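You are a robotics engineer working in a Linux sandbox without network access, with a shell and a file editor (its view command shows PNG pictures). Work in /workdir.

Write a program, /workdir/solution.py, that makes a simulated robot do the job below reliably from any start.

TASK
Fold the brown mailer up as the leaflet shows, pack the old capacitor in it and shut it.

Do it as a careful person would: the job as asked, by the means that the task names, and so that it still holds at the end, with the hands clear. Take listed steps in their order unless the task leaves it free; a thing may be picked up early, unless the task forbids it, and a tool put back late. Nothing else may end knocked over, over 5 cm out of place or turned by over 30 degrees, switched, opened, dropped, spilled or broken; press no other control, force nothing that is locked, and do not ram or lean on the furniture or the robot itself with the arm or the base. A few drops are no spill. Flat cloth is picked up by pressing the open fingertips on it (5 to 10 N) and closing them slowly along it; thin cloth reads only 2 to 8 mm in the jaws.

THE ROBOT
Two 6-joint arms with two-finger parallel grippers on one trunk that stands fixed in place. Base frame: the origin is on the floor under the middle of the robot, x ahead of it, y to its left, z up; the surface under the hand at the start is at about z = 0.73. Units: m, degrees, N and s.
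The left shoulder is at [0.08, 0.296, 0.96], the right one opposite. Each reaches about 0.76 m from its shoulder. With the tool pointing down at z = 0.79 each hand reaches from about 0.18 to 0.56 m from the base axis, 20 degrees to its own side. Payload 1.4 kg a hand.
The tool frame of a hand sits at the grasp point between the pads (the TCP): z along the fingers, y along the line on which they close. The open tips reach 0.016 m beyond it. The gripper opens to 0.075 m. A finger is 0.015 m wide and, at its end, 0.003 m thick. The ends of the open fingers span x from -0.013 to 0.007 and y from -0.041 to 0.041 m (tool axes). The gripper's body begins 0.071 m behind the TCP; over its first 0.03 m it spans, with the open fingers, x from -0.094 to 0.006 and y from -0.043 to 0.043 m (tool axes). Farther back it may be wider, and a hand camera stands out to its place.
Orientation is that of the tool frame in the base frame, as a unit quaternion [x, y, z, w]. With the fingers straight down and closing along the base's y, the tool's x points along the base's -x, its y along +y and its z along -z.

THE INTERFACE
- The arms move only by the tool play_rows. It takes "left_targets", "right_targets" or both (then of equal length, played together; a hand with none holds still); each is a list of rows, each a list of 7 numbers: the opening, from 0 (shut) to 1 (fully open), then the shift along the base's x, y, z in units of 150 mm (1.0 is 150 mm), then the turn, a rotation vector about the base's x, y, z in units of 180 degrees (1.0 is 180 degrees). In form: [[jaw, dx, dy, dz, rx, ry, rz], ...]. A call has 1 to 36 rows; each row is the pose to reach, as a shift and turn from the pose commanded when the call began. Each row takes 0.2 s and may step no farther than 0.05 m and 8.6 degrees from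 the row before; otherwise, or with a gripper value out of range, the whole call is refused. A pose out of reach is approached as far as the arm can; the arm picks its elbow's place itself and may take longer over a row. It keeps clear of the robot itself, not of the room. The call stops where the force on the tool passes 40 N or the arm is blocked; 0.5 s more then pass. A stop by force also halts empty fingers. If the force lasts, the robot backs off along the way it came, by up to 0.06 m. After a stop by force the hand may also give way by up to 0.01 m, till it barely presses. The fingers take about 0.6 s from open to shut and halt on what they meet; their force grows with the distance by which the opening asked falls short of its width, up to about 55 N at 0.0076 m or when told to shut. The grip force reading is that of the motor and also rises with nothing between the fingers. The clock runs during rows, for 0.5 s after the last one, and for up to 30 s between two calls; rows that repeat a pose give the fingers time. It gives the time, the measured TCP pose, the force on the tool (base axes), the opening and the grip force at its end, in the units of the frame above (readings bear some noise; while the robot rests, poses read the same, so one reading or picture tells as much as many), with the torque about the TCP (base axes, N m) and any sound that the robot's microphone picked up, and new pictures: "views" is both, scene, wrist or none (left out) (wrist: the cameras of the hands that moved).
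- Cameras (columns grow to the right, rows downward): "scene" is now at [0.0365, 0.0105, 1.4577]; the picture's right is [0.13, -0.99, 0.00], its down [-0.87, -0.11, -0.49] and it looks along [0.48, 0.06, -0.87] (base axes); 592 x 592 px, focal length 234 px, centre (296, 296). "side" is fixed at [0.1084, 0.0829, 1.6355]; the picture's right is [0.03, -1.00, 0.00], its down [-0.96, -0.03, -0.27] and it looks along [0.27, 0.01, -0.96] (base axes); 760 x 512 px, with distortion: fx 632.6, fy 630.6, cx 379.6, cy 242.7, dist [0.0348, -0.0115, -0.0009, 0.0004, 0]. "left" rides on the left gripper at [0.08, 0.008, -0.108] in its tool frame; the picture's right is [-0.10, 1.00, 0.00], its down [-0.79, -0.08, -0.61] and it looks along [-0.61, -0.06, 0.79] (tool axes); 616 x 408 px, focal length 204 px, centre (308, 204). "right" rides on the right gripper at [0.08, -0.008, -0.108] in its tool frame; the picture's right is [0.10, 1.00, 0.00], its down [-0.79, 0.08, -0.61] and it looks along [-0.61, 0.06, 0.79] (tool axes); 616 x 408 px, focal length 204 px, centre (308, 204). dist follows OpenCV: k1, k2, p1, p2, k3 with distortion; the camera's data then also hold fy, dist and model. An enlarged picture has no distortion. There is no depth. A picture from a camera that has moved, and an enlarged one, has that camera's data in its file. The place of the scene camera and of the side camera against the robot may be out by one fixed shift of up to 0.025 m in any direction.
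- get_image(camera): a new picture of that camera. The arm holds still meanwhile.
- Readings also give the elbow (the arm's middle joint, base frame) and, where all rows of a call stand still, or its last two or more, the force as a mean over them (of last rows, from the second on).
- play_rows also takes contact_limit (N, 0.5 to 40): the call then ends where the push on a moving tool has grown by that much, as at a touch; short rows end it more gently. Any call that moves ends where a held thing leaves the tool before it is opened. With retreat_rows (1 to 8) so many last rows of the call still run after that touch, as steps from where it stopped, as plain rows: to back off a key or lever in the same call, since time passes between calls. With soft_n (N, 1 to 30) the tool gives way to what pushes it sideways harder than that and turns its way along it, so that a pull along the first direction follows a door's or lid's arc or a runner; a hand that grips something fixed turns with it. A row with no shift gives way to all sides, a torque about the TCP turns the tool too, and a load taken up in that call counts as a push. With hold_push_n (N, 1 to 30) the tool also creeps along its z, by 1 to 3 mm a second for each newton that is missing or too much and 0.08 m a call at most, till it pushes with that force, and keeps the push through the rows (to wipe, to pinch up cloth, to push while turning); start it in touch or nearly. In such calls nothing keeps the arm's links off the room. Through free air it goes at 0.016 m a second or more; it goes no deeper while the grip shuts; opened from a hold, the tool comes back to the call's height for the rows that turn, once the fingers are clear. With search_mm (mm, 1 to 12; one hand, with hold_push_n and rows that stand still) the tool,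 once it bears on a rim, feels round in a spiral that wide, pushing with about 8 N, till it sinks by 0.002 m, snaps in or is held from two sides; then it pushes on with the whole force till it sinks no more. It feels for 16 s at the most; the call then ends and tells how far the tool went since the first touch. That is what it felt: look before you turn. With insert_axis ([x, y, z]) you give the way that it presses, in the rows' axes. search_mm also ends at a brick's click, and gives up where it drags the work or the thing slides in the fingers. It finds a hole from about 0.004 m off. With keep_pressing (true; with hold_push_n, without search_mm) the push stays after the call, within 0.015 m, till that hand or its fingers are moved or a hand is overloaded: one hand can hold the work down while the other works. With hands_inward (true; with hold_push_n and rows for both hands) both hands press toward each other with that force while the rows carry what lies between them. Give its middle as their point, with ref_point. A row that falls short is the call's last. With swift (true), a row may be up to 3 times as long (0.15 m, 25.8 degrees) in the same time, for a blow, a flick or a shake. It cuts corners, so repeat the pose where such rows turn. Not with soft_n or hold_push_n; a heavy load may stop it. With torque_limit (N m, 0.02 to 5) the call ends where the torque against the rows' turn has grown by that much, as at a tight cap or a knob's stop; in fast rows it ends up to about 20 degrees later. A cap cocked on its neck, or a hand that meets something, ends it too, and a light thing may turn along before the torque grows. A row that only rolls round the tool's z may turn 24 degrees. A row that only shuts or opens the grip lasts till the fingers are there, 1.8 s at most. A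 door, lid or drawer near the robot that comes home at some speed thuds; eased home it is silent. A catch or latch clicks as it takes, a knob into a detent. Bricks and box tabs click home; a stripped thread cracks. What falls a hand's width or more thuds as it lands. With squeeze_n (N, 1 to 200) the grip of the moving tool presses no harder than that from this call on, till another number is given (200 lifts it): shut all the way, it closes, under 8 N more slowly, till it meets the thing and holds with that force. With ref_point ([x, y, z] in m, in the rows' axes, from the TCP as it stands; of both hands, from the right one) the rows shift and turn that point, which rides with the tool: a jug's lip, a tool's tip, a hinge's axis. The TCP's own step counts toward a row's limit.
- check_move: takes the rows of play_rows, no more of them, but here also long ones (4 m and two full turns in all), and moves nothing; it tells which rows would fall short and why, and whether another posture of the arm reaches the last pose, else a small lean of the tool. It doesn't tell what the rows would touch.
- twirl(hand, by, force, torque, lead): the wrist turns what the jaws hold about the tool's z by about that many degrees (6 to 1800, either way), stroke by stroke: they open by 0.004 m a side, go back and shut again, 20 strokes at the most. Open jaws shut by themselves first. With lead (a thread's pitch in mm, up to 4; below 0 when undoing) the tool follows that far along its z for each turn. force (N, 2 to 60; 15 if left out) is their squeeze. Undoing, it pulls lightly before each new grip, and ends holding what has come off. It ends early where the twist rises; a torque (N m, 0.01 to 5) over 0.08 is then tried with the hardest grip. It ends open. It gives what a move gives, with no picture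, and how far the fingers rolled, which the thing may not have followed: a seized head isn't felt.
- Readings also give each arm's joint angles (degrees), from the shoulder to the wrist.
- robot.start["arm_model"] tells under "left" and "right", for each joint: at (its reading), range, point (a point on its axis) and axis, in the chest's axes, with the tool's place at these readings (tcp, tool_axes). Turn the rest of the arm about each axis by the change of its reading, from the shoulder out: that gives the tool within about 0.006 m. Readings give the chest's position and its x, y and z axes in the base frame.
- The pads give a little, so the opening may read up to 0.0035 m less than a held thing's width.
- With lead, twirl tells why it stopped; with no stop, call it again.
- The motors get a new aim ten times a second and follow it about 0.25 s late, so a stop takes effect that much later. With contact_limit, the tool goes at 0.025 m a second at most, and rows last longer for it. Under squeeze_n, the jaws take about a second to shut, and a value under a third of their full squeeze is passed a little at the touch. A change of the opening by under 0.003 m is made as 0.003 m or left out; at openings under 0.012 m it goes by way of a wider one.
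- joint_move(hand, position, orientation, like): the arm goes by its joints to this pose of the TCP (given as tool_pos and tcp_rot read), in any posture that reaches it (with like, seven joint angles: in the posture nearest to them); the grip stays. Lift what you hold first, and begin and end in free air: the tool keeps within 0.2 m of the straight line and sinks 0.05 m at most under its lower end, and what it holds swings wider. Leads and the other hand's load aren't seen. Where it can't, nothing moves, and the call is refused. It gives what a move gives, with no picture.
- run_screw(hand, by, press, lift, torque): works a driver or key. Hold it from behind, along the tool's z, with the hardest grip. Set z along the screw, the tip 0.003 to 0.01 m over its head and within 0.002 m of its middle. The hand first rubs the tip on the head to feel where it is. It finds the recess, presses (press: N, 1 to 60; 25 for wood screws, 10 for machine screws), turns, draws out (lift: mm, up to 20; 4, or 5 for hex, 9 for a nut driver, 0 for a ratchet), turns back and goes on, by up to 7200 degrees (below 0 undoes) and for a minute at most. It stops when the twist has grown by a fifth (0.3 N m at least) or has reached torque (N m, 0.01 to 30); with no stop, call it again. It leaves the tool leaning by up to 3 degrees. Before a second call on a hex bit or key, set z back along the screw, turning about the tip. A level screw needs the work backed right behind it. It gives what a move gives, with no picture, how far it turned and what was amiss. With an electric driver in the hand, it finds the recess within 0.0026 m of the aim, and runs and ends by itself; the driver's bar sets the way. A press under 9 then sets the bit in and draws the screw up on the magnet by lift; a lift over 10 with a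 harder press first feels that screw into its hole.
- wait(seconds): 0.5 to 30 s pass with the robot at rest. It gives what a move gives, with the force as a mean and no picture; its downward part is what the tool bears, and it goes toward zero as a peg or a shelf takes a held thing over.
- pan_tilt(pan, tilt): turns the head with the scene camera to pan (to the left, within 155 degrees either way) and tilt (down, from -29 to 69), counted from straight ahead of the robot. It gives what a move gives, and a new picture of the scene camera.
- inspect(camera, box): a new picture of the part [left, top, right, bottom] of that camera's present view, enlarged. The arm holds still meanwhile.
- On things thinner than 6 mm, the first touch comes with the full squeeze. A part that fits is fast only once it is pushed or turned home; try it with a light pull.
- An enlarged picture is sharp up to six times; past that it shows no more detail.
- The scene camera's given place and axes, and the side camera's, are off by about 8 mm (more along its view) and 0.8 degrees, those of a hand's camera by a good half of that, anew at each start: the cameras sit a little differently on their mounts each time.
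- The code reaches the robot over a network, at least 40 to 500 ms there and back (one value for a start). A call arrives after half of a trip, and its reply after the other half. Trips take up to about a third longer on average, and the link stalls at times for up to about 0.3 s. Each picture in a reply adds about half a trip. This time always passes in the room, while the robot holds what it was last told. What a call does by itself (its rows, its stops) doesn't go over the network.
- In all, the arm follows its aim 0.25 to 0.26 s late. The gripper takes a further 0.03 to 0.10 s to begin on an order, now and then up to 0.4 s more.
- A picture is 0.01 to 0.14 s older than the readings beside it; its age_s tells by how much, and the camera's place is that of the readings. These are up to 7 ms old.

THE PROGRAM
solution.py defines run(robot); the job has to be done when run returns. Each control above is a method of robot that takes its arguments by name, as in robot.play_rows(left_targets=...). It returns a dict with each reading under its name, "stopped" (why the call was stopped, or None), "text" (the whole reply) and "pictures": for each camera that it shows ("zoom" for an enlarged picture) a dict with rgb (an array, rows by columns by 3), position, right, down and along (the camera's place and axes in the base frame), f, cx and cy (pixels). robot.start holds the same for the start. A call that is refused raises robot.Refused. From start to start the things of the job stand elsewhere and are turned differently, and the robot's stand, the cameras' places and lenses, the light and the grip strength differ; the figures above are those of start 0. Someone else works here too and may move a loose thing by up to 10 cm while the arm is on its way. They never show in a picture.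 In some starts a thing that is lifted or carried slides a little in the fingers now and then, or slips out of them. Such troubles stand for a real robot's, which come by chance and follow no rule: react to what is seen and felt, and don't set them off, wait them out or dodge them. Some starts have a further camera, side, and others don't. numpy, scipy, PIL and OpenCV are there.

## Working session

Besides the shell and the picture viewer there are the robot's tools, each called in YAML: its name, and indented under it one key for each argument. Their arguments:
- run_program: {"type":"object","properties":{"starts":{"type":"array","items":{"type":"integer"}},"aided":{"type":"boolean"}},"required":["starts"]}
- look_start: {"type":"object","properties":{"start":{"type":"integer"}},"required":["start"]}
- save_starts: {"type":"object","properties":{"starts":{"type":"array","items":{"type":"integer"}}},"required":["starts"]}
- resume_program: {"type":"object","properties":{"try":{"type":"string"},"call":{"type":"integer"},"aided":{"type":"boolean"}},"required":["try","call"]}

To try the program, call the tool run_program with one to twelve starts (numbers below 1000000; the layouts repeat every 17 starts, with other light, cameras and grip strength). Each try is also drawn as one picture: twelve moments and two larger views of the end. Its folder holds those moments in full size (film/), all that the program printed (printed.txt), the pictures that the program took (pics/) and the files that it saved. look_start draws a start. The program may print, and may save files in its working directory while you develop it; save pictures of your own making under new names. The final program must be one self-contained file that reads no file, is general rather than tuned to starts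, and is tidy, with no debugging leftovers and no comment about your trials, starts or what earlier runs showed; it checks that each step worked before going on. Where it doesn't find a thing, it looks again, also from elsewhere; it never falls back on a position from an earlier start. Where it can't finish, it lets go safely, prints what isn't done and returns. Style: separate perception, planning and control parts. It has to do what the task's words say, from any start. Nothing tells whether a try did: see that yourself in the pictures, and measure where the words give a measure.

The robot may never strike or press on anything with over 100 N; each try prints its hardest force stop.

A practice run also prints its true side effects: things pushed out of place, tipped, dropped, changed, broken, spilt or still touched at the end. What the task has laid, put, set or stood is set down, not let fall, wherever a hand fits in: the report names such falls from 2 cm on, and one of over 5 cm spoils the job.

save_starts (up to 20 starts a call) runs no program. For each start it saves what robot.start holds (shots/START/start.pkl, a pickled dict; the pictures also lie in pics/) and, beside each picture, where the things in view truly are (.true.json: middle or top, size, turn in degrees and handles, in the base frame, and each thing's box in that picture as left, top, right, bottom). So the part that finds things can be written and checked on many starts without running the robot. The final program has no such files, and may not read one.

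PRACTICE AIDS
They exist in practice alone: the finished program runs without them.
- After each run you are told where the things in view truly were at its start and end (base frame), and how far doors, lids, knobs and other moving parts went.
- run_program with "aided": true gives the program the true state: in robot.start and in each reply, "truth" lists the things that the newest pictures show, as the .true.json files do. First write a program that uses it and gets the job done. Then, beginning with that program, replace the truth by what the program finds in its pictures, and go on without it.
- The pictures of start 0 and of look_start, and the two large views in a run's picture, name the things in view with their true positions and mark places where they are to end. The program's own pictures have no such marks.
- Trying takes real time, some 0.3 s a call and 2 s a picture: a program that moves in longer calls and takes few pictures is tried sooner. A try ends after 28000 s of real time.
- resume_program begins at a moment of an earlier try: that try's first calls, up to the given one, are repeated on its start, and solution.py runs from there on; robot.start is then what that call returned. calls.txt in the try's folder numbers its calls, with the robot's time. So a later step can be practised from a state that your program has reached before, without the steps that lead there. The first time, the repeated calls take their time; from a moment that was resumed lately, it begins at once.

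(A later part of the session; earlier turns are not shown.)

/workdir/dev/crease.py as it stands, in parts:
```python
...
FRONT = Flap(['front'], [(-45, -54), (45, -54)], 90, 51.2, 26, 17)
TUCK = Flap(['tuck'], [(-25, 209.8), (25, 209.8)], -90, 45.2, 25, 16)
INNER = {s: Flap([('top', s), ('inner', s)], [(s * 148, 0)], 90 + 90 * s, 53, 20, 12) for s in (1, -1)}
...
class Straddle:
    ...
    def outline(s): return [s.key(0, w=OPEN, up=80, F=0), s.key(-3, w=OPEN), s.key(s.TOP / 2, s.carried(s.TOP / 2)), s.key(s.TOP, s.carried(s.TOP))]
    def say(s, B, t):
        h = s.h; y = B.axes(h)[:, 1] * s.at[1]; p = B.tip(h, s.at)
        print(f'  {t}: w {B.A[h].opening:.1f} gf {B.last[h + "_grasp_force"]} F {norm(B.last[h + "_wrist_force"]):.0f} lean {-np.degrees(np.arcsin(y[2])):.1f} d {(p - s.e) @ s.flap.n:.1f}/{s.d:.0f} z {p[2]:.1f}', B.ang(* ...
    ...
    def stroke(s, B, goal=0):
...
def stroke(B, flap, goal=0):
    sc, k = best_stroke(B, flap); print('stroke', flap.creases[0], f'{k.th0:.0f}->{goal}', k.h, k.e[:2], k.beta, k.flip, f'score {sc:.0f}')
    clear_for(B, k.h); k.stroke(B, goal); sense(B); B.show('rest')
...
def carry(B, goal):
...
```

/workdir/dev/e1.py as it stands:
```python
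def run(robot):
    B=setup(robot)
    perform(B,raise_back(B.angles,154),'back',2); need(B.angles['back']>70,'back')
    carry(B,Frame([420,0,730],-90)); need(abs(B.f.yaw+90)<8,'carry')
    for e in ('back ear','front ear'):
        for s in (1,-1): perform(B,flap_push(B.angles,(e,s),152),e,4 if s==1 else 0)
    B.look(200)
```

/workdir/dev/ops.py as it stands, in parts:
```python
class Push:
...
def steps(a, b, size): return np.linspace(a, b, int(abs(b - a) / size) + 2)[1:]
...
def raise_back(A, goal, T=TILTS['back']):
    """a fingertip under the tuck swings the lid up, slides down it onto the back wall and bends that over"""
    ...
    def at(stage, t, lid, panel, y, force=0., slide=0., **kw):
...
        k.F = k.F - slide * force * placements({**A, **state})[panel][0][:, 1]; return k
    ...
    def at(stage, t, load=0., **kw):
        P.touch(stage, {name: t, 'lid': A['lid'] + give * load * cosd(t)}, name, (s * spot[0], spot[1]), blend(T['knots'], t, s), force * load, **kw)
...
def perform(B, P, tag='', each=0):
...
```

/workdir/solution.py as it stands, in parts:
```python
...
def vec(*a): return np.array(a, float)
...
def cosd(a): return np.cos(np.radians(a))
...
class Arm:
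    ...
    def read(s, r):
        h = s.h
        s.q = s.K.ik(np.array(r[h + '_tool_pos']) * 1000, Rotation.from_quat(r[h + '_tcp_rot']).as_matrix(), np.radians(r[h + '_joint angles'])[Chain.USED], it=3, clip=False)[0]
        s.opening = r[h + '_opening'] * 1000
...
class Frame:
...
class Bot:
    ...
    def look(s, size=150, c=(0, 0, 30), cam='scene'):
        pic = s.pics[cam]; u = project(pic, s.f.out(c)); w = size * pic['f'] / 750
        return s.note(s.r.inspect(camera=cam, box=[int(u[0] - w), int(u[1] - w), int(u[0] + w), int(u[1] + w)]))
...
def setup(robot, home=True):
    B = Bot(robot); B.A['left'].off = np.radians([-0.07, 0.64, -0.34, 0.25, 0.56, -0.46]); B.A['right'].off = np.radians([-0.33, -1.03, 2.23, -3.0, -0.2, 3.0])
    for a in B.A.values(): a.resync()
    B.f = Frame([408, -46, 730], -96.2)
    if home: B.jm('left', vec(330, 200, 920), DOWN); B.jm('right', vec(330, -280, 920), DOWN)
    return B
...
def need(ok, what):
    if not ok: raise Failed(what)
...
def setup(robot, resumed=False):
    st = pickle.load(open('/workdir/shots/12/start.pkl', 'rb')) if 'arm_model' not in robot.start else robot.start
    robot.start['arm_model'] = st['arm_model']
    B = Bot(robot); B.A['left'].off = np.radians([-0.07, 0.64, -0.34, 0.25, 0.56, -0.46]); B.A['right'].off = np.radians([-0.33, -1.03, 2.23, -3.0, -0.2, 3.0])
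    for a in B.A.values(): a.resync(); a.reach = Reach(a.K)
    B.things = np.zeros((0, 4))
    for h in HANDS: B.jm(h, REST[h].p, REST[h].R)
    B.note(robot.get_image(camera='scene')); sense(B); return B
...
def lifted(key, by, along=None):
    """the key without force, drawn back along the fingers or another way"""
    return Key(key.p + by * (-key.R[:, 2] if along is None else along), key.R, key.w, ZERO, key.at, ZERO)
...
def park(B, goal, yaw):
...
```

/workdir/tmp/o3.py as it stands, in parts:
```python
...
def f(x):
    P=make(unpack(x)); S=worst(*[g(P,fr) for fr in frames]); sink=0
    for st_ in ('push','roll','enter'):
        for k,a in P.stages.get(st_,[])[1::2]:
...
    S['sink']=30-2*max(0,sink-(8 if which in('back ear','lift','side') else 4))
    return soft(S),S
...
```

```bash
cd /workdir && cat dev/ops.py dev/e1.py mk.sh v.sh tmp/dry.py; cat tmp/opt.py tmp/o3.py
```

```text
class Push:
    """one hand (hold) presses the box on the table, the other goes through the stages; a stage is a list of (key, box angles)"""
    def __init__(s, hand, hold, angles): s.hand = hand; s.hold = hold; s.angles = angles; s.stages = {}
    def add(s, stage, key, state): s.stages.setdefault(stage, []).append((key, {**s.angles, **state}))
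    def touch(s, stage, state, panel, spot, R, force=0., gap=0., back=0., up=0.):
        key = touch({**s.angles, **state}, panel, spot, R, force, gap); key.p = key.p - back * R[:, 2] + up * UP
        key.p[2] = max(key.p[2], 4 - (FINGERS @ R.T)[:, 2].min()); s.add(stage, key, state); return key
def steps(a, b, size): return np.linspace(a, b, int(abs(b - a) / size) + 2)[1:]
def holder(pose, z, force, s=1):
    x, y, *tilt = pose; return press_key((s * x, y, z), blend([(0, *tilt)], 0, s), force)
HAND = {1: 'right', -1: 'left'}
TILTS = {
 'back': dict(knots=[(0, 340, 43, 38), (90, 305, 25, 34), (155, 312, 25, 32)], hold=(-135, -18, 301, -12, -44)),
 'back ear': dict(knots=[(0, 230, 32, -24), (90, 269, 29, -43), (150, 255, 24, -50)], hold=(-34, -7, 175, -32, -6)),
 'front ear': dict(knots=[(0, 346, 26, -16), (90, 232, 27, -31), (150, 193, 28, 7)], hold=(-48, 17, 276, -10, -36)),
 'side': dict(knots=[(0, 270, 30, -20), (90, 270, 16, -42), (180, 270, 10, -33)], hold=(-38, 2, 276, -15, -31)),
 'wing': dict(knots=[(0, 267, 44, -4), (90, 275, 32, -33), (150, 276, 29, -54)], hold=(-30, -2, 197, -28, -40)),
 'tuck': dict(knots=[(0, 270, 11, -22), (45, 267, 10, -30), (72, 250, 5, -27)], hold=(-95, -27, 181, -40, -11))}
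def raise_back(A, goal, T=TILTS['back']):
    """a fingertip under the tuck swings the lid up, slides down it onto the back wall and bends that over"""
    P = Push('right', holder(T['hold'], 3, 15), A); a = A['back']; rest = sprung(goal)
    def at(stage, t, lid, panel, y, force=0., slide=0., **kw):
        state = {'back': t, 'lid': lid, 'tuck': A['tuck'] + 1.8 * force * (panel == 'tuck')}; k = P.touch(stage, state, panel, (-45, y), blend(T['knots'], t), force, **kw)
        k.F = k.F - slide * force * placements({**A, **state})[panel][0][:, 1]; return k
    out = lifted(at('push', a, A['lid'], 'tuck', 229), 22, Y)
    P.add('in', lifted(out, 60, UP), {}); P.add('in', lifted(out, 8, UP), {}); P.add('in', out, {})
    full = 360 / (156 * cosd(A['tuck'] + 10) + 20) + 2.5
    for t in [a] + list(steps(a, max(a + 5, 62), 12)): at('push', t, min(17, A['lid'] + t - a), 'tuck', 229, full * min(1, .7 + (t - a) / 30))
    for t, lid, y, force in ((76, 12, 206, 3), (88, 9, 165, 3.4), (100, 8, 135, 4), (112, 5, 114, 5.3)): at('push', max(a + 5, t), lid, 'lid', y, force, .55)
    for t, lid, y, force, slide in ((124, 3, 99, 7, .55), (140, 3, 96, 8, .2), (goal, 1.7 * (145 - goal), 96, 10, 0)): at('push', t, lid, 'back', y, force, slide)
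    for t in steps(goal, rest + 8, 20): at('out', t, 3, 'back', 96, 6 * (t - rest) / (goal - rest))
    at('out', rest, 4, 'back', 96, gap=18); at('out', rest, 4, 'back', 96, gap=25, back=70)
    return P
def flap_push(A, name, goal, T=None):
    """a fingertip swings an ear or a wing round its upright crease"""
    kind, s = name; T = T or TILTS[kind]; a = A[name]; rest = sprung(goal) + 3
    spot, force, give, z = {'back ear': ((128, 79), 2, 0, 3), 'front ear': ((128, -79), 2, 0, 3), 'wing': ((114, 166), 4, 12, 35)}[kind]
    P = Push(HAND[s], holder(T['hold'], z, 12, s), A)
    def at(stage, t, load=0., **kw):
        P.touch(stage, {name: t, 'lid': A['lid'] + give * load * cosd(t)}, name, (s * spot[0], spot[1]), blend(T['knots'], t, s), force * load, **kw)
    at('in', a, gap=12, back=65); at('in', a, gap=12); at('in', a)
    for t in steps(a, goal, 15): at('push', t, min(1, .4 + (t - a) / 40))
    for t in steps(goal, rest, 20): at('out', t, .8 * (t - rest) / (goal - rest))
    at('out', rest, gap=12); at('out', rest, gap=12, back=65)
    return P
def roll_side(A, s, T=TILTS['side']):
    """the inner finger raises a side and rolls it over; the outer one then backs the wall, and the jaws press the tabs home"""
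    P = Push(HAND[s], holder(T['hold'], 3, 14, s), A); outer, top, inner = [(n, s) for n in ('outer', 'top', 'inner')]; curl = A[top] + A[inner]
    def state(o, bend):
        share = A[top] + (90 - A[top]) * max(0, bend - curl) / (180 - curl); return {outer: o, top: share, inner: bend - share}
    def at(stage, o, bend, force=0., w=0., R=None, **kw):
        R = blend(T['knots'], o + max(0, bend - curl) * 90 / (110 - curl) * (o > 89), s) if R is None else R
        k = P.touch(stage, state(o, bend), inner, (s * 186, -5), R, force, **kw); k.w = w; k.at = (0, -s * np.sign(R[0, 1]), 16); return k
    a = A[outer]; first = at('push', a, curl); out = lifted(first, 25, s * X)
    P.add('in', lifted(out, 60, UP), {}); P.add('in', lifted(out, 8, UP), {}); P.add('in', out, {})
    full = 140 / (58 * cosd(curl + 10) + 35) + 1.2
    for o in [a] + list(steps(a, 90, 15)): at('push', o, curl + min(10, 3 + o - a), full * min(1, .6 + (o - a) / 30))
    for b in steps(curl + 10, 110, 12): at('roll', 90, b, 4.3, w=np.interp(b, (curl + 8, max(curl + 30, 75)), (0, 56)))
    square = aim(270, 0, T['knots'][-1][3])
    at('squeeze', 90, 130, 3., w=42, R=square)
    for w, z in ((25, 26), (0, 22)): P.add('squeeze', Key(vec(s * 90, -5, z), square, w, -3 * UP, TIP, ZERO), state(90, 180 - 1.3 * w))
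    for z in (24, 90): P.add('out', Key(vec(s * 90, -5, 24) - (z - 24) * square[:, 2], square, 30., ZERO, TIP, ZERO), state(90, 180))
    return P
def tuck_in(A, T=TILTS['tuck']):
    """a fingertip on the tuck brings the lid down and steers the tuck in behind the front wall"""
    P = Push('right', holder(T['hold'], 54, 16), A); a, b = A['lid'], A['tuck']
    def at(stage, lid, tuck, force=0., **kw):
        k = P.touch(stage, {'lid': lid, 'tuck': tuck}, 'tuck', (10, 241), blend(T['knots'], lid), force, **kw)
        if tuck > 75: k.F = force * vec(0, sind(lid), -cosd(lid))
    at('in', a, b, gap=12, back=50); at('in', a, b, gap=12); at('in', a, b)
    for lid, tuck, force in ((a + 12, b + 6, 2), (35, b + 14, 3.5), (48, 80, 6.5), (53, 96, 9), (56, 112, 10.5)): at('push', max(a, lid), max(b, tuck), force)
    for lid, tuck in ((62, 112), (68, 108), (73, 103)): at('enter', lid, tuck, 9.5)
    at('out', 73, 100, 0, gap=4); at('out', 73, 100, 0, gap=4, back=70)
    return P
def hold_on(B, h, key):
    light = Key(key.p - 2 * UP, key.R, key.w, ZERO, key.at)
    travel(B, h, lifted(key, 90)); B.go(h, lifted(key, 8), lifted(key, 3), light, key, step=15)
def let_go(B, h):
    key = B.A[h].key; B.send({h: B.A[h].commands(fill(key, [lifted(key, 0), lifted(key, 90)]))})
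def perform(B, P, tag='', each=0):
    h = P.hand; o = HANDS[h == 'left']; home(B, h); hold_on(B, o, P.hold); travel(B, h, P.stages['in'][0][0])
    for name in sorted(P.stages, key=lambda n: n != 'in'):
        keys = [k for k, _ in P.stages[name]]; n = each if each and name not in ('in', 'out') else len(keys)
        for i in range(0, len(keys), n):
            r = B.go(h, *keys[i:i + n], step=12, **({'squeeze_n': 45} if name == 'squeeze' else {}))
            if i + n < len(keys): B.show(f'   {i + n} ff {keys[i + n - 1].F.round(1)}', h, True)
        if name in ('in', 'push', 'roll'): B.settle(h)
        if name != 'out': B.show(f' {tag} {name}', h)
    B.angles = P.stages['out'][-1][1]; home(B, h); let_go(B, o); home(B, o); sense(B); B.show(tag + ' done')
def run(robot):
    B=setup(robot)
    perform(B,raise_back(B.angles,154),'back',2); need(B.angles['back']>70,'back')
    carry(B,Frame([420,0,730],-90)); need(abs(B.f.yaw+90)<8,'carry')
    for e in ('back ear','front ear'):
        for s in (1,-1): perform(B,flap_push(B.angles,(e,s),152),e,4 if s==1 else 0)
    B.look(200)
#!/bin/bash
cd /workdir; for f in "$@"; do cat dev/$f.py; done > solution.py
#!/bin/bash
# v.sh cols scale idx...   montage of the newest run's pictures (idx into sorted non-start pictures)
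cd /workdir; rm -f tmp/a.png; python3 - "$@" <<'P'
import sys,glob,os;sys.path.insert(0,'tmp');from mont import mont
d=os.environ.get('RUN') or sorted(glob.glob('runs/*'),key=os.path.getmtime)[-1]
F=[f for f in sorted(glob.glob(d+'/pics/*.png'),key=lambda f:int(os.path.basename(f).split('_')[0])) if '/000_' not in f]
print(d,len(F))
I=[int(a) for a in sys.argv[3:]] or range(len(F))
mont([F[i] for i in I],'tmp/a.png',int(sys.argv[1]),float(sys.argv[2]))
P
# dry run of solution.py against a perfect fake robot (reach check only)
import sys,pickle,json,io,contextlib,numpy as np
exec(open('solution.py').read())
sid=int(sys.argv[1]) if len(sys.argv)>1 else 12
st=pickle.load(open(f'shots/{sid}/start.pkl','rb')); st['truth']=sum([json.load(open(f))['things'] for f in __import__('glob').glob(f'shots/{sid}/pics/*.true.json')],[])
class Fake:
    start=st
    class Refused(Exception): pass
    def __init__(s):
        s.K={h:Chain(st,h) for h in HANDS}; s.q={h:np.radians(st[h+'_joint angles'])[Chain.USED] for h in HANDS}; s.n=0; s.rows=0
    def rep(s):
        r=dict(st); r['text']=''; r['stopped']=None; s.n+=1
        for h in HANDS:
            p,R=s.K[h].fk(s.q[h]); r[h+'_tool_pos']=p/1000; r[h+'_tcp_rot']=Rotation.from_matrix(R).as_quat(); r[h+'_joint angles']=np.insert(np.degrees(s.q[h]),2,0)
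        return r
    def joint_move(s,hand,position,orientation,**k):
        s.q[hand]=s.K[hand].ik(np.array(position)*1000,Rotation.from_quat(orientation).as_matrix(),s.q[hand])[0]; return s.rep()
    def play_rows(s,**k):
        for h in HANDS:
            p0,R0=s.K[h].fk(s.q[h]); prev=np.zeros(7)
            for row in k.get(h+'_targets',[]):
                row=np.array(row); s.rows+=1
                assert np.linalg.norm(row[1:4]-prev[1:4])*.15<.05,('step',h,s.n)
                assert np.degrees(np.linalg.norm(logm(expm(row[4:]*np.pi)@expm(prev[4:]*np.pi).T)))<8.6,('turn',h,s.n); prev=row
                s.q[h],e=s.K[h].ik(p0+row[1:4]*150,expm(row[4:]*np.pi)@R0,s.q[h])
                if e>1: print('LIMIT',h,s.n,np.degrees(s.q[h]).round(),file=sys.stderr)
        return s.rep()
    def __getattr__(s,n): return lambda **k:s.rep()
def need(ok,what): pass
_sense=sense
def sense(B):
    if not hasattr(B,'angles'):
        _sense(B)
        if 'DRY' in globals(): B.f=DRY[0]; B.angles.update(DRY[1])
F=Fake(); buf=io.StringIO()
try:
    with contextlib.redirect_stdout(buf): run(F)
finally: print('\n'.join(l for l in buf.getvalue().split('\n') if 'score' in l or 'rate' in l or 'tight' in l))
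print('dry ok',F.n,'calls',F.rows,'rows')
import pickle,sys,time,numpy as np
for f in ('core','box','plan','crease','push'): exec(open(f'/workdir/dev/{f}.py').read())
st=pickle.load(open('/workdir/shots/12/start.pkl','rb'))
class Rb: start=st
B=Bot(Rb); B.things=np.zeros((0,4))
for a in B.A.values(): a.reach=Reach(a.K)
FLAT={c:0. for c in CREASES}
def margins(h, keys, clouds, frame, other=None, tip=14):
    q,m,C=loaded(B.A[h].reach,keys,frame); table,body=room_gap(C)
    S=dict(joint=m.min(),table=table.min(),body=(body.min()-30)/2,box=min(hand_gap((c-k.tcp())@k.R,k.w,tip).min() for k,c in zip(keys,clouds))*1.5)
    if other is not None: n=min(len(C),len(other)) if len(other)>1 else len(C); S['other']=(arms_gap(C[:n],other[:n]).min()-20)/2
    return S,C
def soft(S): return -3*np.log(sum(np.exp(-np.clip(v,-200,16)/3) for v in S.values()))
def search(f, x0, sig, n=3000, seed=0):
    rng=np.random.default_rng(seed); N=len(x0); lam=24; mu=12; w=np.log(mu+.5)-np.log(np.arange(1,mu+1)); w/=w.sum(); me=1/(w@w)
    cc=4/(N+4); cs=(me+2)/(N+me+5); c1=2/((N+1.3)**2+me); cm=min(1-c1,2*(me-2+1/me)/((N+2)**2+me)); ds=1+cs
    m=np.zeros(N); C=np.eye(N); pc=np.zeros(N); ps=np.zeros(N); s=1.; x0=np.array(x0,float); sig=np.array(sig,float); best=(-1e9,x0)
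    for g in range(n//lam):
        D,V=np.linalg.eigh(C); D=np.sqrt(np.maximum(D,1e-12)); Z=rng.normal(size=(lam,N)); Yv=(Z*D)@V.T
        v=np.array([f(x0+sig*(m+s*y))[0]-.04*((m+s*y)**2).sum() for y in Yv]); o=np.argsort(-v)[:mu]
        if v[o[0]]>best[0]: best=(v[o[0]],x0+sig*(m+s*Yv[o[0]]))
        y=w@Yv[o]; m=m+s*y; ps=(1-cs)*ps+np.sqrt(cs*(2-cs)*me)*(V@(w@Z[o])); pc=(1-cc)*pc+np.sqrt(cc*(2-cc)*me)*y
        C=(1-c1-cm)*C+c1*np.outer(pc,pc)+cm*(Yv[o].T*w)@Yv[o]; s*=np.exp(cs/ds*(np.linalg.norm(ps)/np.sqrt(N)-1))
    x=best[1].round(); v,S=f(x); return round(float(v),1),x.astype(int).tolist(),{k:round(float(u)) for k,u in S.items()}
def worst(*SS): return {k:min(S[k] for S in SS) for k in SS[0]}
exec(open('/workdir/tmp/opt.py').read()); exec(open('/workdir/dev/ops.py').read())
which=sys.argv[1]; TK=float(sys.argv[2]); X2=float(sys.argv[3])
def both(**k): return {(n.replace('_',' '),s):v for n,v in k.items() for s in (1,-1)}
A1={**FLAT,'front':86,'tuck':TK,**both(front_ear=-35,inner=45)}
A2={**A1,'back':85,'lid':4,**both(back_ear=-15)}
A3={**A2,**both(back_ear=88,front_ear=88)}
A4={**A3,'front':89,'back':89,**both(outer=90,top=90,inner=90)}
P1=[Frame([x,50,730],-150) for x in (375,430)]; P2=[Frame([X2,0,730],-90)]
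make,frames={'back':(lambda T:raise_back(A1,154,T),P1),
 'back ear':(lambda T:flap_push(A2,('back ear',1),152,T),P2),'front ear':(lambda T:flap_push({**A2,**both(back_ear=88)},('front ear',1),152,T),P2),
 'side':(lambda T:roll_side({**A3,('inner',1):23,('outer',-1):90,('top',-1):90,('inner',-1):90},1,T),P2),'wing':(lambda T:flap_push({**A4,('wing',-1):90},('wing',1),155,T),P2),
 'tuck':(lambda T:tuck_in({**A4,**both(wing=90)},T),P2)}[which]
T0=TILTS[which]; ts=[k[0] for k in T0['knots']]
def unpack(x):
    h=np.array(x[9:14],float)
    if which in('lift','back'): h[0]=np.clip(h[0],-135,-110); h[1]=np.clip(h[1],-20,20)
    elif which=='wing': h[0]=np.clip(h[0],-30,30); h[1]=np.clip(h[1],-14,6)
    elif which=='tuck': h[0]=-95; h[1]=np.clip(h[1],-35,10)
    else: h[0]=np.clip(h[0],-60,60); h[1]=np.clip(h[1],-30,30)
    return dict(knots=[(t,*x[3*i:3*i+3]) for i,t in enumerate(ts)],hold=tuple(h))
P0=make(T0); ALL=[kv for st_ in P0.stages.values() for kv in st_]; idx=sorted(set(range(0,len(ALL),2))|{len(ALL)-1}|{i for i,kv in enumerate(ALL) if any(kv is st_[-1] or kv is st_[0] for st_ in P0.stages.values())})
def cl(a):
    c=box_cloud(a); return c[c[:,2]>4]
CL=[cl(ALL[i][1]) for i in idx]; CH=np.vstack([c[k%3::3] for k,c in enumerate(CL[::2])]+[CL[0]])
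if which in('lift','back'): CH=np.vstack([c[k%2::2] for k,c in enumerate(CL)])
def g(P,frame):
    A=[kv for st_ in P.stages.values() for kv in st_]; keys=[A[i][0] for i in idx]; o=HANDS[P.hand=='left']
    Sh,Ch=margins(o,[P.hold,lifted(P.hold,90)],[CH,CL[0]],frame,tip=14 if which!='tuck' else 25)
    S,C=margins(P.hand,keys,CL,frame,tip=34); S['other']=(arms_gap(C,Ch[:1]).min()-20)/2
    S.update({'h'+k:v for k,v in Sh.items()})
    return S
PN={'lift':'tuck','back':'back','side':('inner',1),'tuck':'tuck'}.get(which,(which,1))
def f(x):
    P=make(unpack(x)); S=worst(*[g(P,fr) for fr in frames]); sink=0
    for st_ in ('push','roll','enter'):
        for k,a in P.stages.get(st_,[])[1::2]:
            if k.F is not None and norm(k.F)>(6.5 if which=='back' else 1.5): Q,t=placements(a)[PN]; sink=max(sink,abs((k.p-t)@Q[:,2]+0)-(Q.T@(k.p-t))[2]*0)
    S['sink']=30-2*max(0,sink-(8 if which in('back ear','lift','side') else 4))
    return soft(S),S
x0=[v for k in T0['knots'] for v in k[1:]]+list(T0['hold'])
sig=[25,10,10]*3+[12,12,25,10,10]
if which=='side': sig[6]=2; sig[7]=3; sig[3]=8
print(which,TK,X2,'start',round(f(np.array(x0,float))[0],1)); v,x,S=search(f,x0,sig,n=int(sys.argv[4])); T=unpack(x)
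print(v,f"'{which}': dict(knots={[tuple(int(u) for u in k) for k in T['knots']]}, hold={tuple(int(u) for u in T['hold'])})",S)
```

View /workdir/start0/pics/000_scene.png

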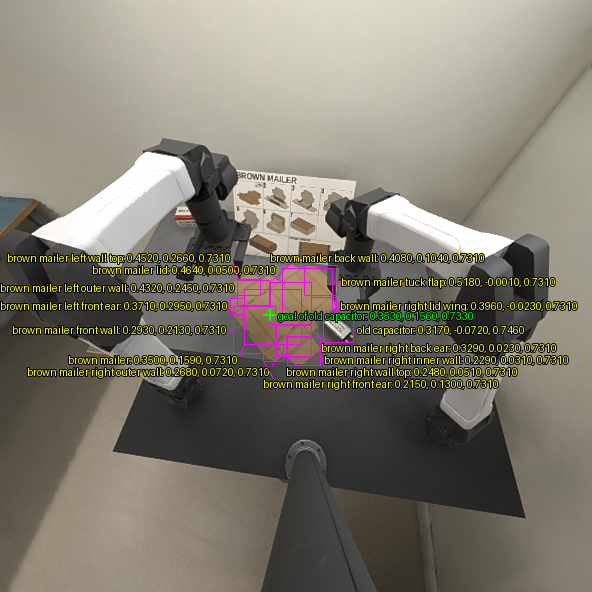

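```bash
cd /workdir && ls runs/037_start12 runs/038_start12 runs/044_start12; cat runs/037_start12/printed.txt | cut -c1-220 | head -80; echo; cat runs/044_start12/printed.txt | cut -c1-220
```

```text
runs/037_start12:
calls.txt
film
film.png
pics
printed.txt
solution.py

runs/038_start12:
calls.txt
film
film.png
pics
printed.txt
solution.py

runs/044_start12:
calls.txt
film
film.png
pics
printed.txt
solution.py
park score 11 0 1
held 51.8 [-0.1 -0.9  5.9]
stroke ('top', 1) 0->0 right [148.   0.] -10 1 score 11
  shut: w 64.9 gf 8.7 F 20 lean -1.8 d 12.9/18 z 2.3 [0.1, -0.0]
  top 52: w 55.5 gf 5.3 F 23 lean 42.0 d 5.7/18 z 8.7 [5.5, 48.7]
rest | riw=23 | box [0. 0. 2.] -96.0 t0
stroke ('top', -1) 0->0 left [-148.    0.] 30 -1 score 10
  shut: w 67.2 gf 10.9 F 21 lean -2.3 d 18.4/18 z 3.9 [0.2, -0.0]
  top 52: w 54.4 gf 4.5 F 23 lean 41.6 d 8.3/18 z 8.0 [4.5, 48.6]
rest | liw=23 riw=23 | box [0. 0. 2.] -96.0 t0
stroke ('top', 1) 23->0 right [148.   0.] -20 1 score 11
  shut: w 66.4 gf 7.5 F 23 lean 0.2 d 18.3/22 z 2.5 [0.4, 23.2]
  top 81: w 45.8 gf 9.5 F 24 lean 43.4 d 3.6/22 z 9.0 [-0.1, 78.8]
rest | liw=23 riw=39 | box [ 0. -0.  2.] -96.0 t0
stroke ('top', 1) 39->0 right [148.   0.] -20 1 score 11
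  shut: w 58.7 gf 0.0 F 19 lean -0.5 d 26.6/29 z 2.7 [2.9, 51.3]
  top 121: w 14.3 gf 0.0 F 24 lean 40.3 d 22.7/29 z 8.6 [9.9, 143.8]
rest | liw=23 riw=73 | box [ 0. -0.  2.] -96.0 t0
carry ('top', 1) right [148.   0.] 0 1 score 12
  grab: w 2.6 gf 24.8 F 1 lean -0.0 d 0.9/37 z 0.9 [4.6, 86.0]
carried [-4. -7.  0.] 1 | liw=23 riw=73 | box [1. 0. 2.] -149.0 t0
stroke front 1->140 right [ 45. -54.] 20 -1 score 8
  shut: w 63.4 gf 13.9 F 27 lean -1.6 d 16.5/19 z 8.0 [0.7]
  top 55: w 53.4 gf 10.4 F 29 lean 41.4 d 7.6/19 z 7.2 [49.9]
rest | fw=24 liw=23 riw=73 | box [-1. -0.  1.] -149.0 t0
stroke front 24->140 right [ 45. -54.] 20 -1 score 9
  shut: w 67.7 gf 13.5 F 26 lean -0.2 d 24.2/24 z 8.0 [24.1]
  top 85: w 50.2 gf 4.2 F 29 lean 41.0 d 19.4/24 z 7.4 [84.0]
rest | fw=47 liw=23 riw=73 | box [-1. -0.  1.] -149.0 t0
stroke front 47->140 right [ 45. -54.] 20 -1 score 10
  top 97 w 54.4: w 53.9 gf 0.1 F 26 lean 40.3 d 33.0/36 z 8.1 [94.2]
  to 140 w 22.3: w 21.4 gf 0.2 F 27 lean 40.9 d 31.8/36 z 9.8 [135.6]
rest | fw=70 liw=23 riw=73 | box [-1. -0.  1.] -149.0 t0
stroke front 70->165 right [ 45. -54.] 20 -1 score 11
  top 120 w 49.0: w 47.0 gf 0.2 F 26 lean 41.8 d 49.9/53 z 9.3 [119.7]
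  to 165 w 15.6: w 22.0 gf 10.4 F 27 lean 42.8 d 45.0/53 z 11.6 [149.0]
rest | fw=81 lfe=-23 liw=23 rfe=-23 riw=73 | box [-0. -0.  2.] -149.0 t0
stroke front 81->165 right [ 45. -54.] 20 -1 score 11
  top 131 w 39.6: w 39.5 gf 0.1 F 26 lean 40.7 d 50.4/54 z 9.4 [128.4]
  NOTE ['stopped in row 7 (right hand): the held thing left the tool; the commanded pose is now the measured one']
  NOTE ['stopped in row 1 (right hand): the held thing left the tool; the commanded pose is now the measured one']
  to 165 w 15.8: w 16.1 gf 10.0 F 26 lean 43.2 d 43.1/54 z 11.4 [153.5]
rest | fw=88 lfe=-35 liw=23 rfe=-35 riw=73 | box [ 0. -0.  1.] -149.0 t0
stroke tuck 0->0 right [ 25.  209.8] -20 1 score 10
  shut: w 63.2 gf 14.7 F 26 lean -1.3 d 17.0/25 z 4.5 [0.1]
  top 61: w 50.6 gf 5.3 F 28 lean 44.6 d 8.5/25 z 7.4 [59.6]
rest | fw=88 lfe=-35 liw=23 rfe=-35 riw=73 tf=29 | box [0. 0. 2.] -149.0 t0
first [-45.    244.52    7.302]
   rate right {'joint': 12, 'table': 26, 'body': 76}
   rate left {'joint': 11, 'table': 49, 'body': 87}
score 12.19185337042299 11.4813969500943
hold p [-137.2  -14.5    5.9] err [-2.2  0.5 -1.1] w 0.0 F [  0.3  -0.5 -14.3] | fw=88 lfe=-35 liw=23 rfe=-35 riw=73 tf=29 | box [0. 0. 2.] -149.0 t0
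under p [-44.8 246.7   7.9] err [0.2 2.1 0.6] w 0.0 F [-1.3 -0.9 -1.3] | fw=88 lfe=-35 liw=23 rfe=-35 riw=73 tf=29 | box [0. 0. 2.] -149.0 t0
 push p [-44.1 189.2 121.5] err [ 0.9 -2.6 -0.1] w 0.0 F [-0.1 -2.  -0.2] | bw=29 fw=88 lfe=-35 liw=23 l=14 rfe=-35 riw=73 tf=36 | box [-0. -1.  2.] -149.0 t1
 push p [-42.3  95.2 173.4] err [ 2.7 -3.7  0.6] w 0.0 F [-0.3 -2.  -1.7] | bw=64 fw=88 lfe=-35 liw=23 l=13 rfe=-35 riw=73 tf=37 | box [-0. -1.  2.] -149.0 t0
 push p [-38.2  44.  103.1] err [ 6.8 -7.9 -4.8] w 0.0 F [-0.8 -2.8 -2.2] | bw=95 fw=88 lfe=-35 liw=23 l=8 rfe=-35 riw=73 tf=29 | box [-0. -1.  2.] -149.0 t0
 push p [-38.7   5.6  80.9] err [  6.3 -12.4   1. ] w 0.1 F [-0.8 -2.  -3.4] | bw=121 fw=88 lfe=-35 liw=23 l=7 rfe=-35 riw=73 tf=29 | box [-0. -1.  2.] -149.0 t0
 push p [-37.5 -11.1  53.1] err [  7.5 -17.9   8. ] w 0.0 F [-1.2 -1.1 -5.5] | bw=139 fw=88 lbe=-5 lfe=-35 liw=23 l=13 rbe=-4 rfe=-35 riw=73 tf=29 | box [-0. -1.  2.] -149.0 t0
 push p [-39.2 -14.5  48.5] err [  5.8 -27.6  30.4] w 0.0 F [ -2.3  -0.3 -11.7] | bw=142 fw=88 lbe=-11 lfe=-35 liw=23 l=20 rbe=-11 rfe=-35 riw=73 tf=29 | box [-0. -1.  1.] -149.0 t0
 settled p [-38.2 -17.3  49.4] err [  6.8 -30.4  31.2] w 0.0 F [ -7.4   4.6 -20.5] | bw=146 fw=86 lbe=-22 lfe=-35 liw=23 l=14 rbe=-22 rfe=-35 riw=73 tf=29 | box [-0. -1.  1.] -149.0 t0
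back | bw=83 fw=86 lbe=-8 lfe=-35 liw=23 l=7 rbe=-8 rfe=-35 riw=73 tf=29 | box [-0. -0.  2.] -149.0 t0
carry front right [ 45. -54.] 10 -1 score 11
  grab: w 0.0 gf 5.5 F 17 lean 9.9 d -43.8/37 z 59.4 [84.7]
carried [-50.  70.   0.] -79 | bw=94 fw=82 lbe=-8 lfe=-32 liw=23 l=9 rbe=-8 rfe=-26 riw=72 tf=28 | box [ 0. -0.  2.] -169.0 t0

 back in p [-46.4 247.4  12.1] err [-1.4 -0.4 -1.8] w 0.0 F [-0.3 -0.2 -0.6] | fw=86 lfe=-34 liw=22 rfe=-34 riw=46 tf=56 | box [0. 0. 2.] -150.0 t0 @289
   2 ff [ 0.  -4.3  2. ] p [-46.3 217.8  24.1] err [-1.3 -5.5  7.8] w 0.0 F [-0.6 -4.1  0.3] | bw=4 l=4 tf=61 | box [0. 0. 2.] -150.0 t0 @291
   4 ff [ 0.  -6.6 -1.9] p [-39.6 163.8 105.1] err [  5.4 -21.6   1.4] w 0.0 F [ 0.8 -3.5 -1.6] | bw=13 l=41 tf=64 | box [ 1. -4.  2.] -151.0 t0 @294
   6 ff [ 0.  -5.5 -4.1] p [-32.9 120.5 126.3] err [ 12.1 -19.3 -16.4] w 0.0 F [ 1. -2. -1.] | l=61 | box [ 2. -4.  2.] -152.0 t0 @296
   8 ff [ 0.  -3.7 -5.7] p [-23.5  69.2 134.2] err [ 21.5 -15.1 -29.5] w 0.0 F [-0.1 -0.2 -0.1] | bw=-0 l=29 tf=56 | box [ 2. -4.  2.] -152.0 t0 @298
   10 ff [ 0.  -3.1 -2.3] p [-32.7  39.6 101.6] err [ 12.3 -15.5 -11.2] w 0.0 F [-1.  -1.1 -1.5] |  | box [ 2. -4.  2.] -152.0 t0 @300
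   12 ff [ 0.  -3.4 -5. ] p [-20.6  22.6  29.5] err [ 24.4 -12.8 -29.6] w 0.0 F [-0.9 -1.1 -1.9] |  | box [ 2. -4.  2.] -152.0 t0 @302
   14 ff [ 0.  -3.9 -7.2] p [-14.   21.    6.6] err [ 31.   -3.5 -25.2] w 0.0 F [-3.2 -4.7 -6.9] |  | box [ 2. -4.  1.] -152.0 t0 @303
 back push p [-39.4   8.4   5.5] err [  5.6  -9.5 -17.8] w 0.0 F [-1.4 -1.5 -2.8] |  | box [ 2. -4.  2.] -152.0 t0 @307
back done | l=21 tf=45 | box [ 0. -0.  2.] -152.0 t0 @322
Traceback (most recent call last):
  File "solution.py", line 613, in run
    perform(B,raise_back(B.angles,154),'back',2); need(B.angles['back']>70,'back')
                                                  ~~~~^^^^^^^^^^^^^^^^^^^^^^^^^^^^
  File "solution.py", line 303, in need
    if not ok: raise Failed(what)
               ^^^^^^^^^^^^^^^^^^
<run_path>.Failed: back
```

```bash
cd /workdir && python3 - <<'E'
s=open('dev/ops.py').read()
s=s.replace("out = lifted(at('push', a, A['lid'], 'tuck', 229), 22, Y)","out = lifted(at('push', a, A['lid'], 'tuck', 242), 24, Y)")
s=s.replace("""    full = 360 / (156 * cosd(A['tuck'] + 10) + 20) + 2.5
    for t in [a] + list(steps(a, max(a + 5, 62), 12)): at('push', t, min(17, A['lid'] + t - a), 'tuck', 229, full * min(1, .7 + (t - a) / 30))""",
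"""    for t in [a] + list(steps(a, max(a + 5, 62), 12)): at('push', t, min(14, A['lid'] + t - a), 'tuck', 242, 2.3 * min(1, .5 + (t - a) / 30))""")
s=s.replace("A['tuck'] + 1.8 * force * (panel == 'tuck')","A['tuck'] + 3.3 * force * (panel == 'tuck')")
s=s.replace("'back': dict(knots=[(0, 340, 43, 38), (90, 305, 25, 34), (155, 312, 25, 32)], hold=(-135, -18, 301, -12, -44)),","'back': dict(knots=[(0, 336, 40, 38), (90, 308, 24, 34), (155, 314, 23, 32)], hold=(-135, -16, 301, -14, -40)),")
open('dev/ops.py','w').write(s)
open('dev/e1.py','w').write('''def run(robot):
    B=setup(robot)
    park(B,vec(330,-370,0),90)
    for s in (1,-1): stroke(B,INNER[s])
    carry(B,Frame([410,50,730],-150))
    for goal in (140,140,140,165,165):
        if B.angles['front']<83: stroke(B,FRONT,goal)
    stroke(B,TUCK)
    perform(B,raise_back(B.angles,154),'back',3); need(B.angles['back']>70,'back')
    carry(B,Frame([420,0,730],-90)); need(abs(B.f.yaw+90)<8,'carry')
    B.look(200)
''')
E
grep -n "park(" runs/038_start12/solution.py; sed -i "s/^    def say(s, B, t):$/    def say(s, B, t):\n        if not globals().get('LOUD'): return/" dev/crease.py
./mk.sh core box plan crease push acts ops e1; python3 tmp/o3.py back 29 420 48
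```

```text
509:def park(B, goal, yaw):
607:    park(B,vec(330,-370),0)
back 29.0 420.0 start 1.7
5.5 'back': dict(knots=[(0, 302, 46, 24), (90, 310, 23, 38), (155, 287, 25, 33)], hold=(-135, -20, 317, -11, -51)) {'joint': 11, 'table': 27, 'body': 72, 'box': 9, 'other': 45, 'hjoint': 15, 'htable': 30, 'hbody': 73, 'hbox': 9, 'sink': 30}
```

```bash
cd /workdir && sed -i 's/park(B,vec(330,-370,0),90)/park(B,vec(330,-370),0)/' dev/e1.py && sed -i "s/'back': dict(knots=.*/'back': dict(knots=[(0, 325, 43, 33), (90, 310, 23, 36), (155, 300, 24, 33)], hold=(-135, -19, 305, -12, -46)),/" dev/ops.py && ./mk.sh core box plan crease push acts ops e1; python3 tmp/o3.py back 29 420 24
```

```text
back 29.0 420.0 start 6.4
2.8 'back': dict(knots=[(0, 333, 47, 37), (90, 320, 26, 32), (155, 252, 23, 25)], hold=(-122, -20, 307, -20, -51)) {'joint': 4, 'table': 20, 'body': 69, 'box': 11, 'other': 41, 'hjoint': 11, 'htable': 23, 'hbody': 82, 'hbox': 16, 'sink': 30}
```

run_program:
  starts: [12]
  aided: true

```text
start 12: the program ran to its end; ended at 316 s after 140 calls; force stops 0; side effects: none; picture: runs/045_start12/film.png
truly, at the start (base frame, m): brown mailer middle [0.408, -0.046, 0.731], turned -96.0 degrees; old capacitor middle [0.505, -0.298, 0.746], turned -76.0 degrees; brown mailer inside top [0.412, -0.046, 0.733], turned -96.0 degrees; brown mailer left front ear middle [0.343, 0.076, 0.731], turned to -0.0 degrees (shut 90.0, open 0.0); brown mailer left outer wall middle [0.421, 0.073, 0.731], turned to -0.0 degrees (shut 90.0, open 0.0); brown mailer front wall middle [0.329, -0.037, 0.731], turned to 0.0 degrees (shut 90.0, open 0.0); brown mailer left wall top middle [0.424, 0.101, 0.731], turned to 0.0 degrees (shut 90.0,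 open 0.0); brown mailer left inner wall middle [0.427, 0.129, 0.731], turned to 0.0 degrees (shut 90.0, open 0.0); brown mailer left back ear middle [0.498, 0.059, 0.731], turned to 0.0 degrees (shut 90.0, open 0.0); brown mailer right inner wall middle [0.389, -0.221, 0.731], turned to 0.0 degrees (shut 90.0, open 0.0); brown mailer right front ear middle [0.318, -0.15, 0.731], turned to -0.0 degrees (shut 90.0, open 0.0); brown mailer right wall top middle [0.392, -0.193, 0.731], turned to 0.0 degrees (shut 90.0, open 0.0); brown mailer back wall middle [0.487, -0.054, 0.731], turned to -0.0 degrees (shut 90.0, open 0.0); brown mailer right outer wall middle [0.395, -0.164, 0.731], turned to -0.0 degrees (shut 90.0, open 0.0); brown mailer right back ear middle [0.473, -0.167, 0.731], turned to 0.0 degrees (shut 90.0, open 0.0); brown mailer left lid wing middle [0.577, 0.037, 0.731], turned to 0.0 degrees (shut 90.0, open 0.0)
truly, at the end (base frame, m): brown mailer middle [0.41, 0.014, 0.731], turned -89.0 degrees; old capacitor middle [0.33, -0.373, 0.746], turned 0.0 degrees; brown mailer inside top [0.414, 0.014, 0.733], turned -89.0 degrees; brown mailer front wall middle [0.354, 0.013, 0.757], turned to 86.9 degrees (shut 90.0, open 0.0); brown mailer right front ear middle [0.343, -0.096, 0.755], turned to -33.4 degrees (shut 90.0, open 0.0); brown mailer right outer wall middle [0.411, -0.105, 0.732], turned to 0.7 degrees (shut 90.0, open 0.0); brown mailer right lid wing middle [0.49, -0.086, 0.833], turned to 0.1 degrees (shut 90.0, open 0.0); brown mailer lid middle [0.488, 0.015, 0.832], turned to 0.4 degrees (shut 90.0, open 0.0); brown mailer back wall middle [0.47, 0.015, 0.756], turned to 76.0 degrees (shut 90.0, open 0.0); brown mailer right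 wall top middle [0.411, -0.134, 0.733], turned to 7.6 degrees (shut 90.0, open 0.0); brown mailer right inner wall middle [0.411, -0.154, 0.752], turned to 39.8 degrees (shut 90.0, open 0.0); brown mailer right back ear middle [0.476, -0.098, 0.754], turned to -13.9 degrees (shut 90.0, open 0.0); brown mailer tuck flap middle [0.497, 0.015, 0.905], turned to 22.1 degrees (shut 90.0, open 0.0); brown mailer left front ear middle [0.34, 0.123, 0.755], turned to -33.6 degrees (shut 90.0, open 0.0); brown mailer left lid wing middle [0.488, 0.115, 0.833], turned to 0.0 degrees (shut 90.0, open 0.0); brown mailer left outer wall middle [0.408, 0.133, 0.732], turned to 0.0 degrees (shut 90.0, open 0.0)
truly, parts that move: brown mailer left front ear turns from 90 (shut) to 0 (open) degrees: -0 at the start, -70.6 to -0 on the way, -33.6 at the end; brown mailer left outer wall turns from 90 (shut) to 0 (open) degrees: -0 at the start, -0.1 to 1.1 on the way, 0 at the end; brown mailer front wall turns from 90 (shut) to 0 (open) degrees: 0 at the start, 0 to 159.2 on the way, 86.9 at the end; brown mailer left wall top turns from 90 (shut) to 0 (open) degrees: 0 at the start, 0 to 12.8 on the way, 0.4 at the end; brown mailer left inner wall turns from 90 (shut) to 0 (open) degrees: 0 at the start, -0.1 to 50.5 on the way, 23 at the end; brown mailer left back ear turns from 90 (shut) to 0 (open) degrees: 0 at the start, -29.3 to 0.3 on the way, -14 at the end; brown mailer right inner wall turns from 90 (shut) to 0 (open) degrees: 0 at the start, 0 to 80 on the way, 39.8 at the end; brown mailer right front ear turns from 90 (shut) to 0 (open) degrees: -0 at the start, -70.6 to -0 on the way, -33.4 at the end
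park score 11 0 1
held 51.8 [ 0.1 -0.6  4.1]
stroke ('top', 1) 0->0 right [148.   0.] -10 1 score 11
rest | riw=22 | box [-0. -0.  2.] -96.0 t0 @44
stroke ('top', -1) 0->0 left [-148.    0.] 30 -1 score 10
rest | liw=24 | box [-0. -0.  2.] -96.0 t0 @70
stroke ('top', 1) 22->0 right [148.   0.] -20 1 score 11
rest | riw=40 | box [0. 0. 2.] -96.0 t0 @97
carry ('top', 1) right [148.   0.] 0 1 score 12
carried [ 4. -4.  0.] 0 | rwt=8 | box [0. 0. 2.] -150.0 t0 @117
stroke front 0->140 right [ 45. -54.] 20 -1 score 7
rest | fw=24 | box [-0. -0.  2.] -150.0 t0 @143
stroke front 24->140 right [ 45. -54.] 20 -1 score 8
rest | fw=44 | box [-0. -0.  2.] -150.0 t0 @164
stroke front 44->140 right [ 45. -54.] 20 -1 score 11
rest | fw=70 | box [-0. -0.  1.] -150.0 t0 @184
stroke front 70->165 right [ 45. -54.] 20 -1 score 11
rest | fw=81 lfe=-19 rfe=-19 | box [-0.  0.  2.] -150.0 t0 @203
stroke front 81->165 right [ 45. -54.] 20 -1 score 11
rest | fw=87 lfe=-34 rfe=-34 | box [-0.  0.  1.] -150.0 t0 @221
stroke tuck 0->0 right [ 25.  209.8] -20 1 score 9
rest | tf=21 | box [-0.  0.  2.] -150.0 t0 @244
 back in p [-44.3 270.3   5.9] err [ 0.7 -0.3 -1.9] w 0.0 F [0.3 0.3 0.6] |  | box [-0.  0.  2.] -150.0 t0 @262
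   3 ff [ 0.  -1.4  1.3] p [-47.  231.5  70. ] err [-2.   0.6  4.9] w 0.0 F [-0.2 -2.  -0. ] | bw=10 l=10 tf=30 | box [-0.  0.  3.] -150.0 t1 @265
   6 ff [ 0.  -2.3  0.3] p [-44.1 156.7 153.1] err [ 0.9 -6.1  0.5] w 0.0 F [ 1.  -1.6 -0.4] | bw=43 l=14 | box [ 0. -1.  2.] -150.0 t0 @268
   9 ff [ 0.  -3.1 -1.5] p [-39.1  66.3 153.4] err [  5.9 -10.6   1.7] w 0.0 F [-0.4 -2.  -2.1] | bw=80 l=11 tf=22 | box [ 0. -1.  2.] -150.0 t0 @270
   12 ff [ 0.  -3.4 -5. ] p [-35.3  24.9  48.5] err [  9.7 -10.4 -10.6] w 0.0 F [-0.6 -2.  -4. ] | bw=126 l=3 | box [ 0. -1.  2.] -150.0 t0 @273
 back push p [-33.1  12.9  32.1] err [11.9 -4.8  9.2] w 0.0 F [-12.8 -12.8 -24.7] | bw=150 lbe=-29 rbe=-29 | box [ 0. -1.  1.] -150.0 t0 @277
back done | bw=82 lbe=-14 rbe=-14 | box [-0. -0.  2.] -150.0 t0 @293
carry front right [ 45. -54.] 20 -1 score 11
carried [-10.  14.   0.] 1 | bw=76 l=0 | box [0. 0. 1.] -89.0 t0 @315
```

```bash
cd /workdir && ./v.sh 1 1 -1; tail -5 runs/045_start12/calls.txt | cut -c1-150
```

```text
runs/045_start12 15
136 311.8 s play_rows
137 313.4 s play_rows
138 314.7 s wait
139 315.0 s get_image
140 315.4 s inspect
```

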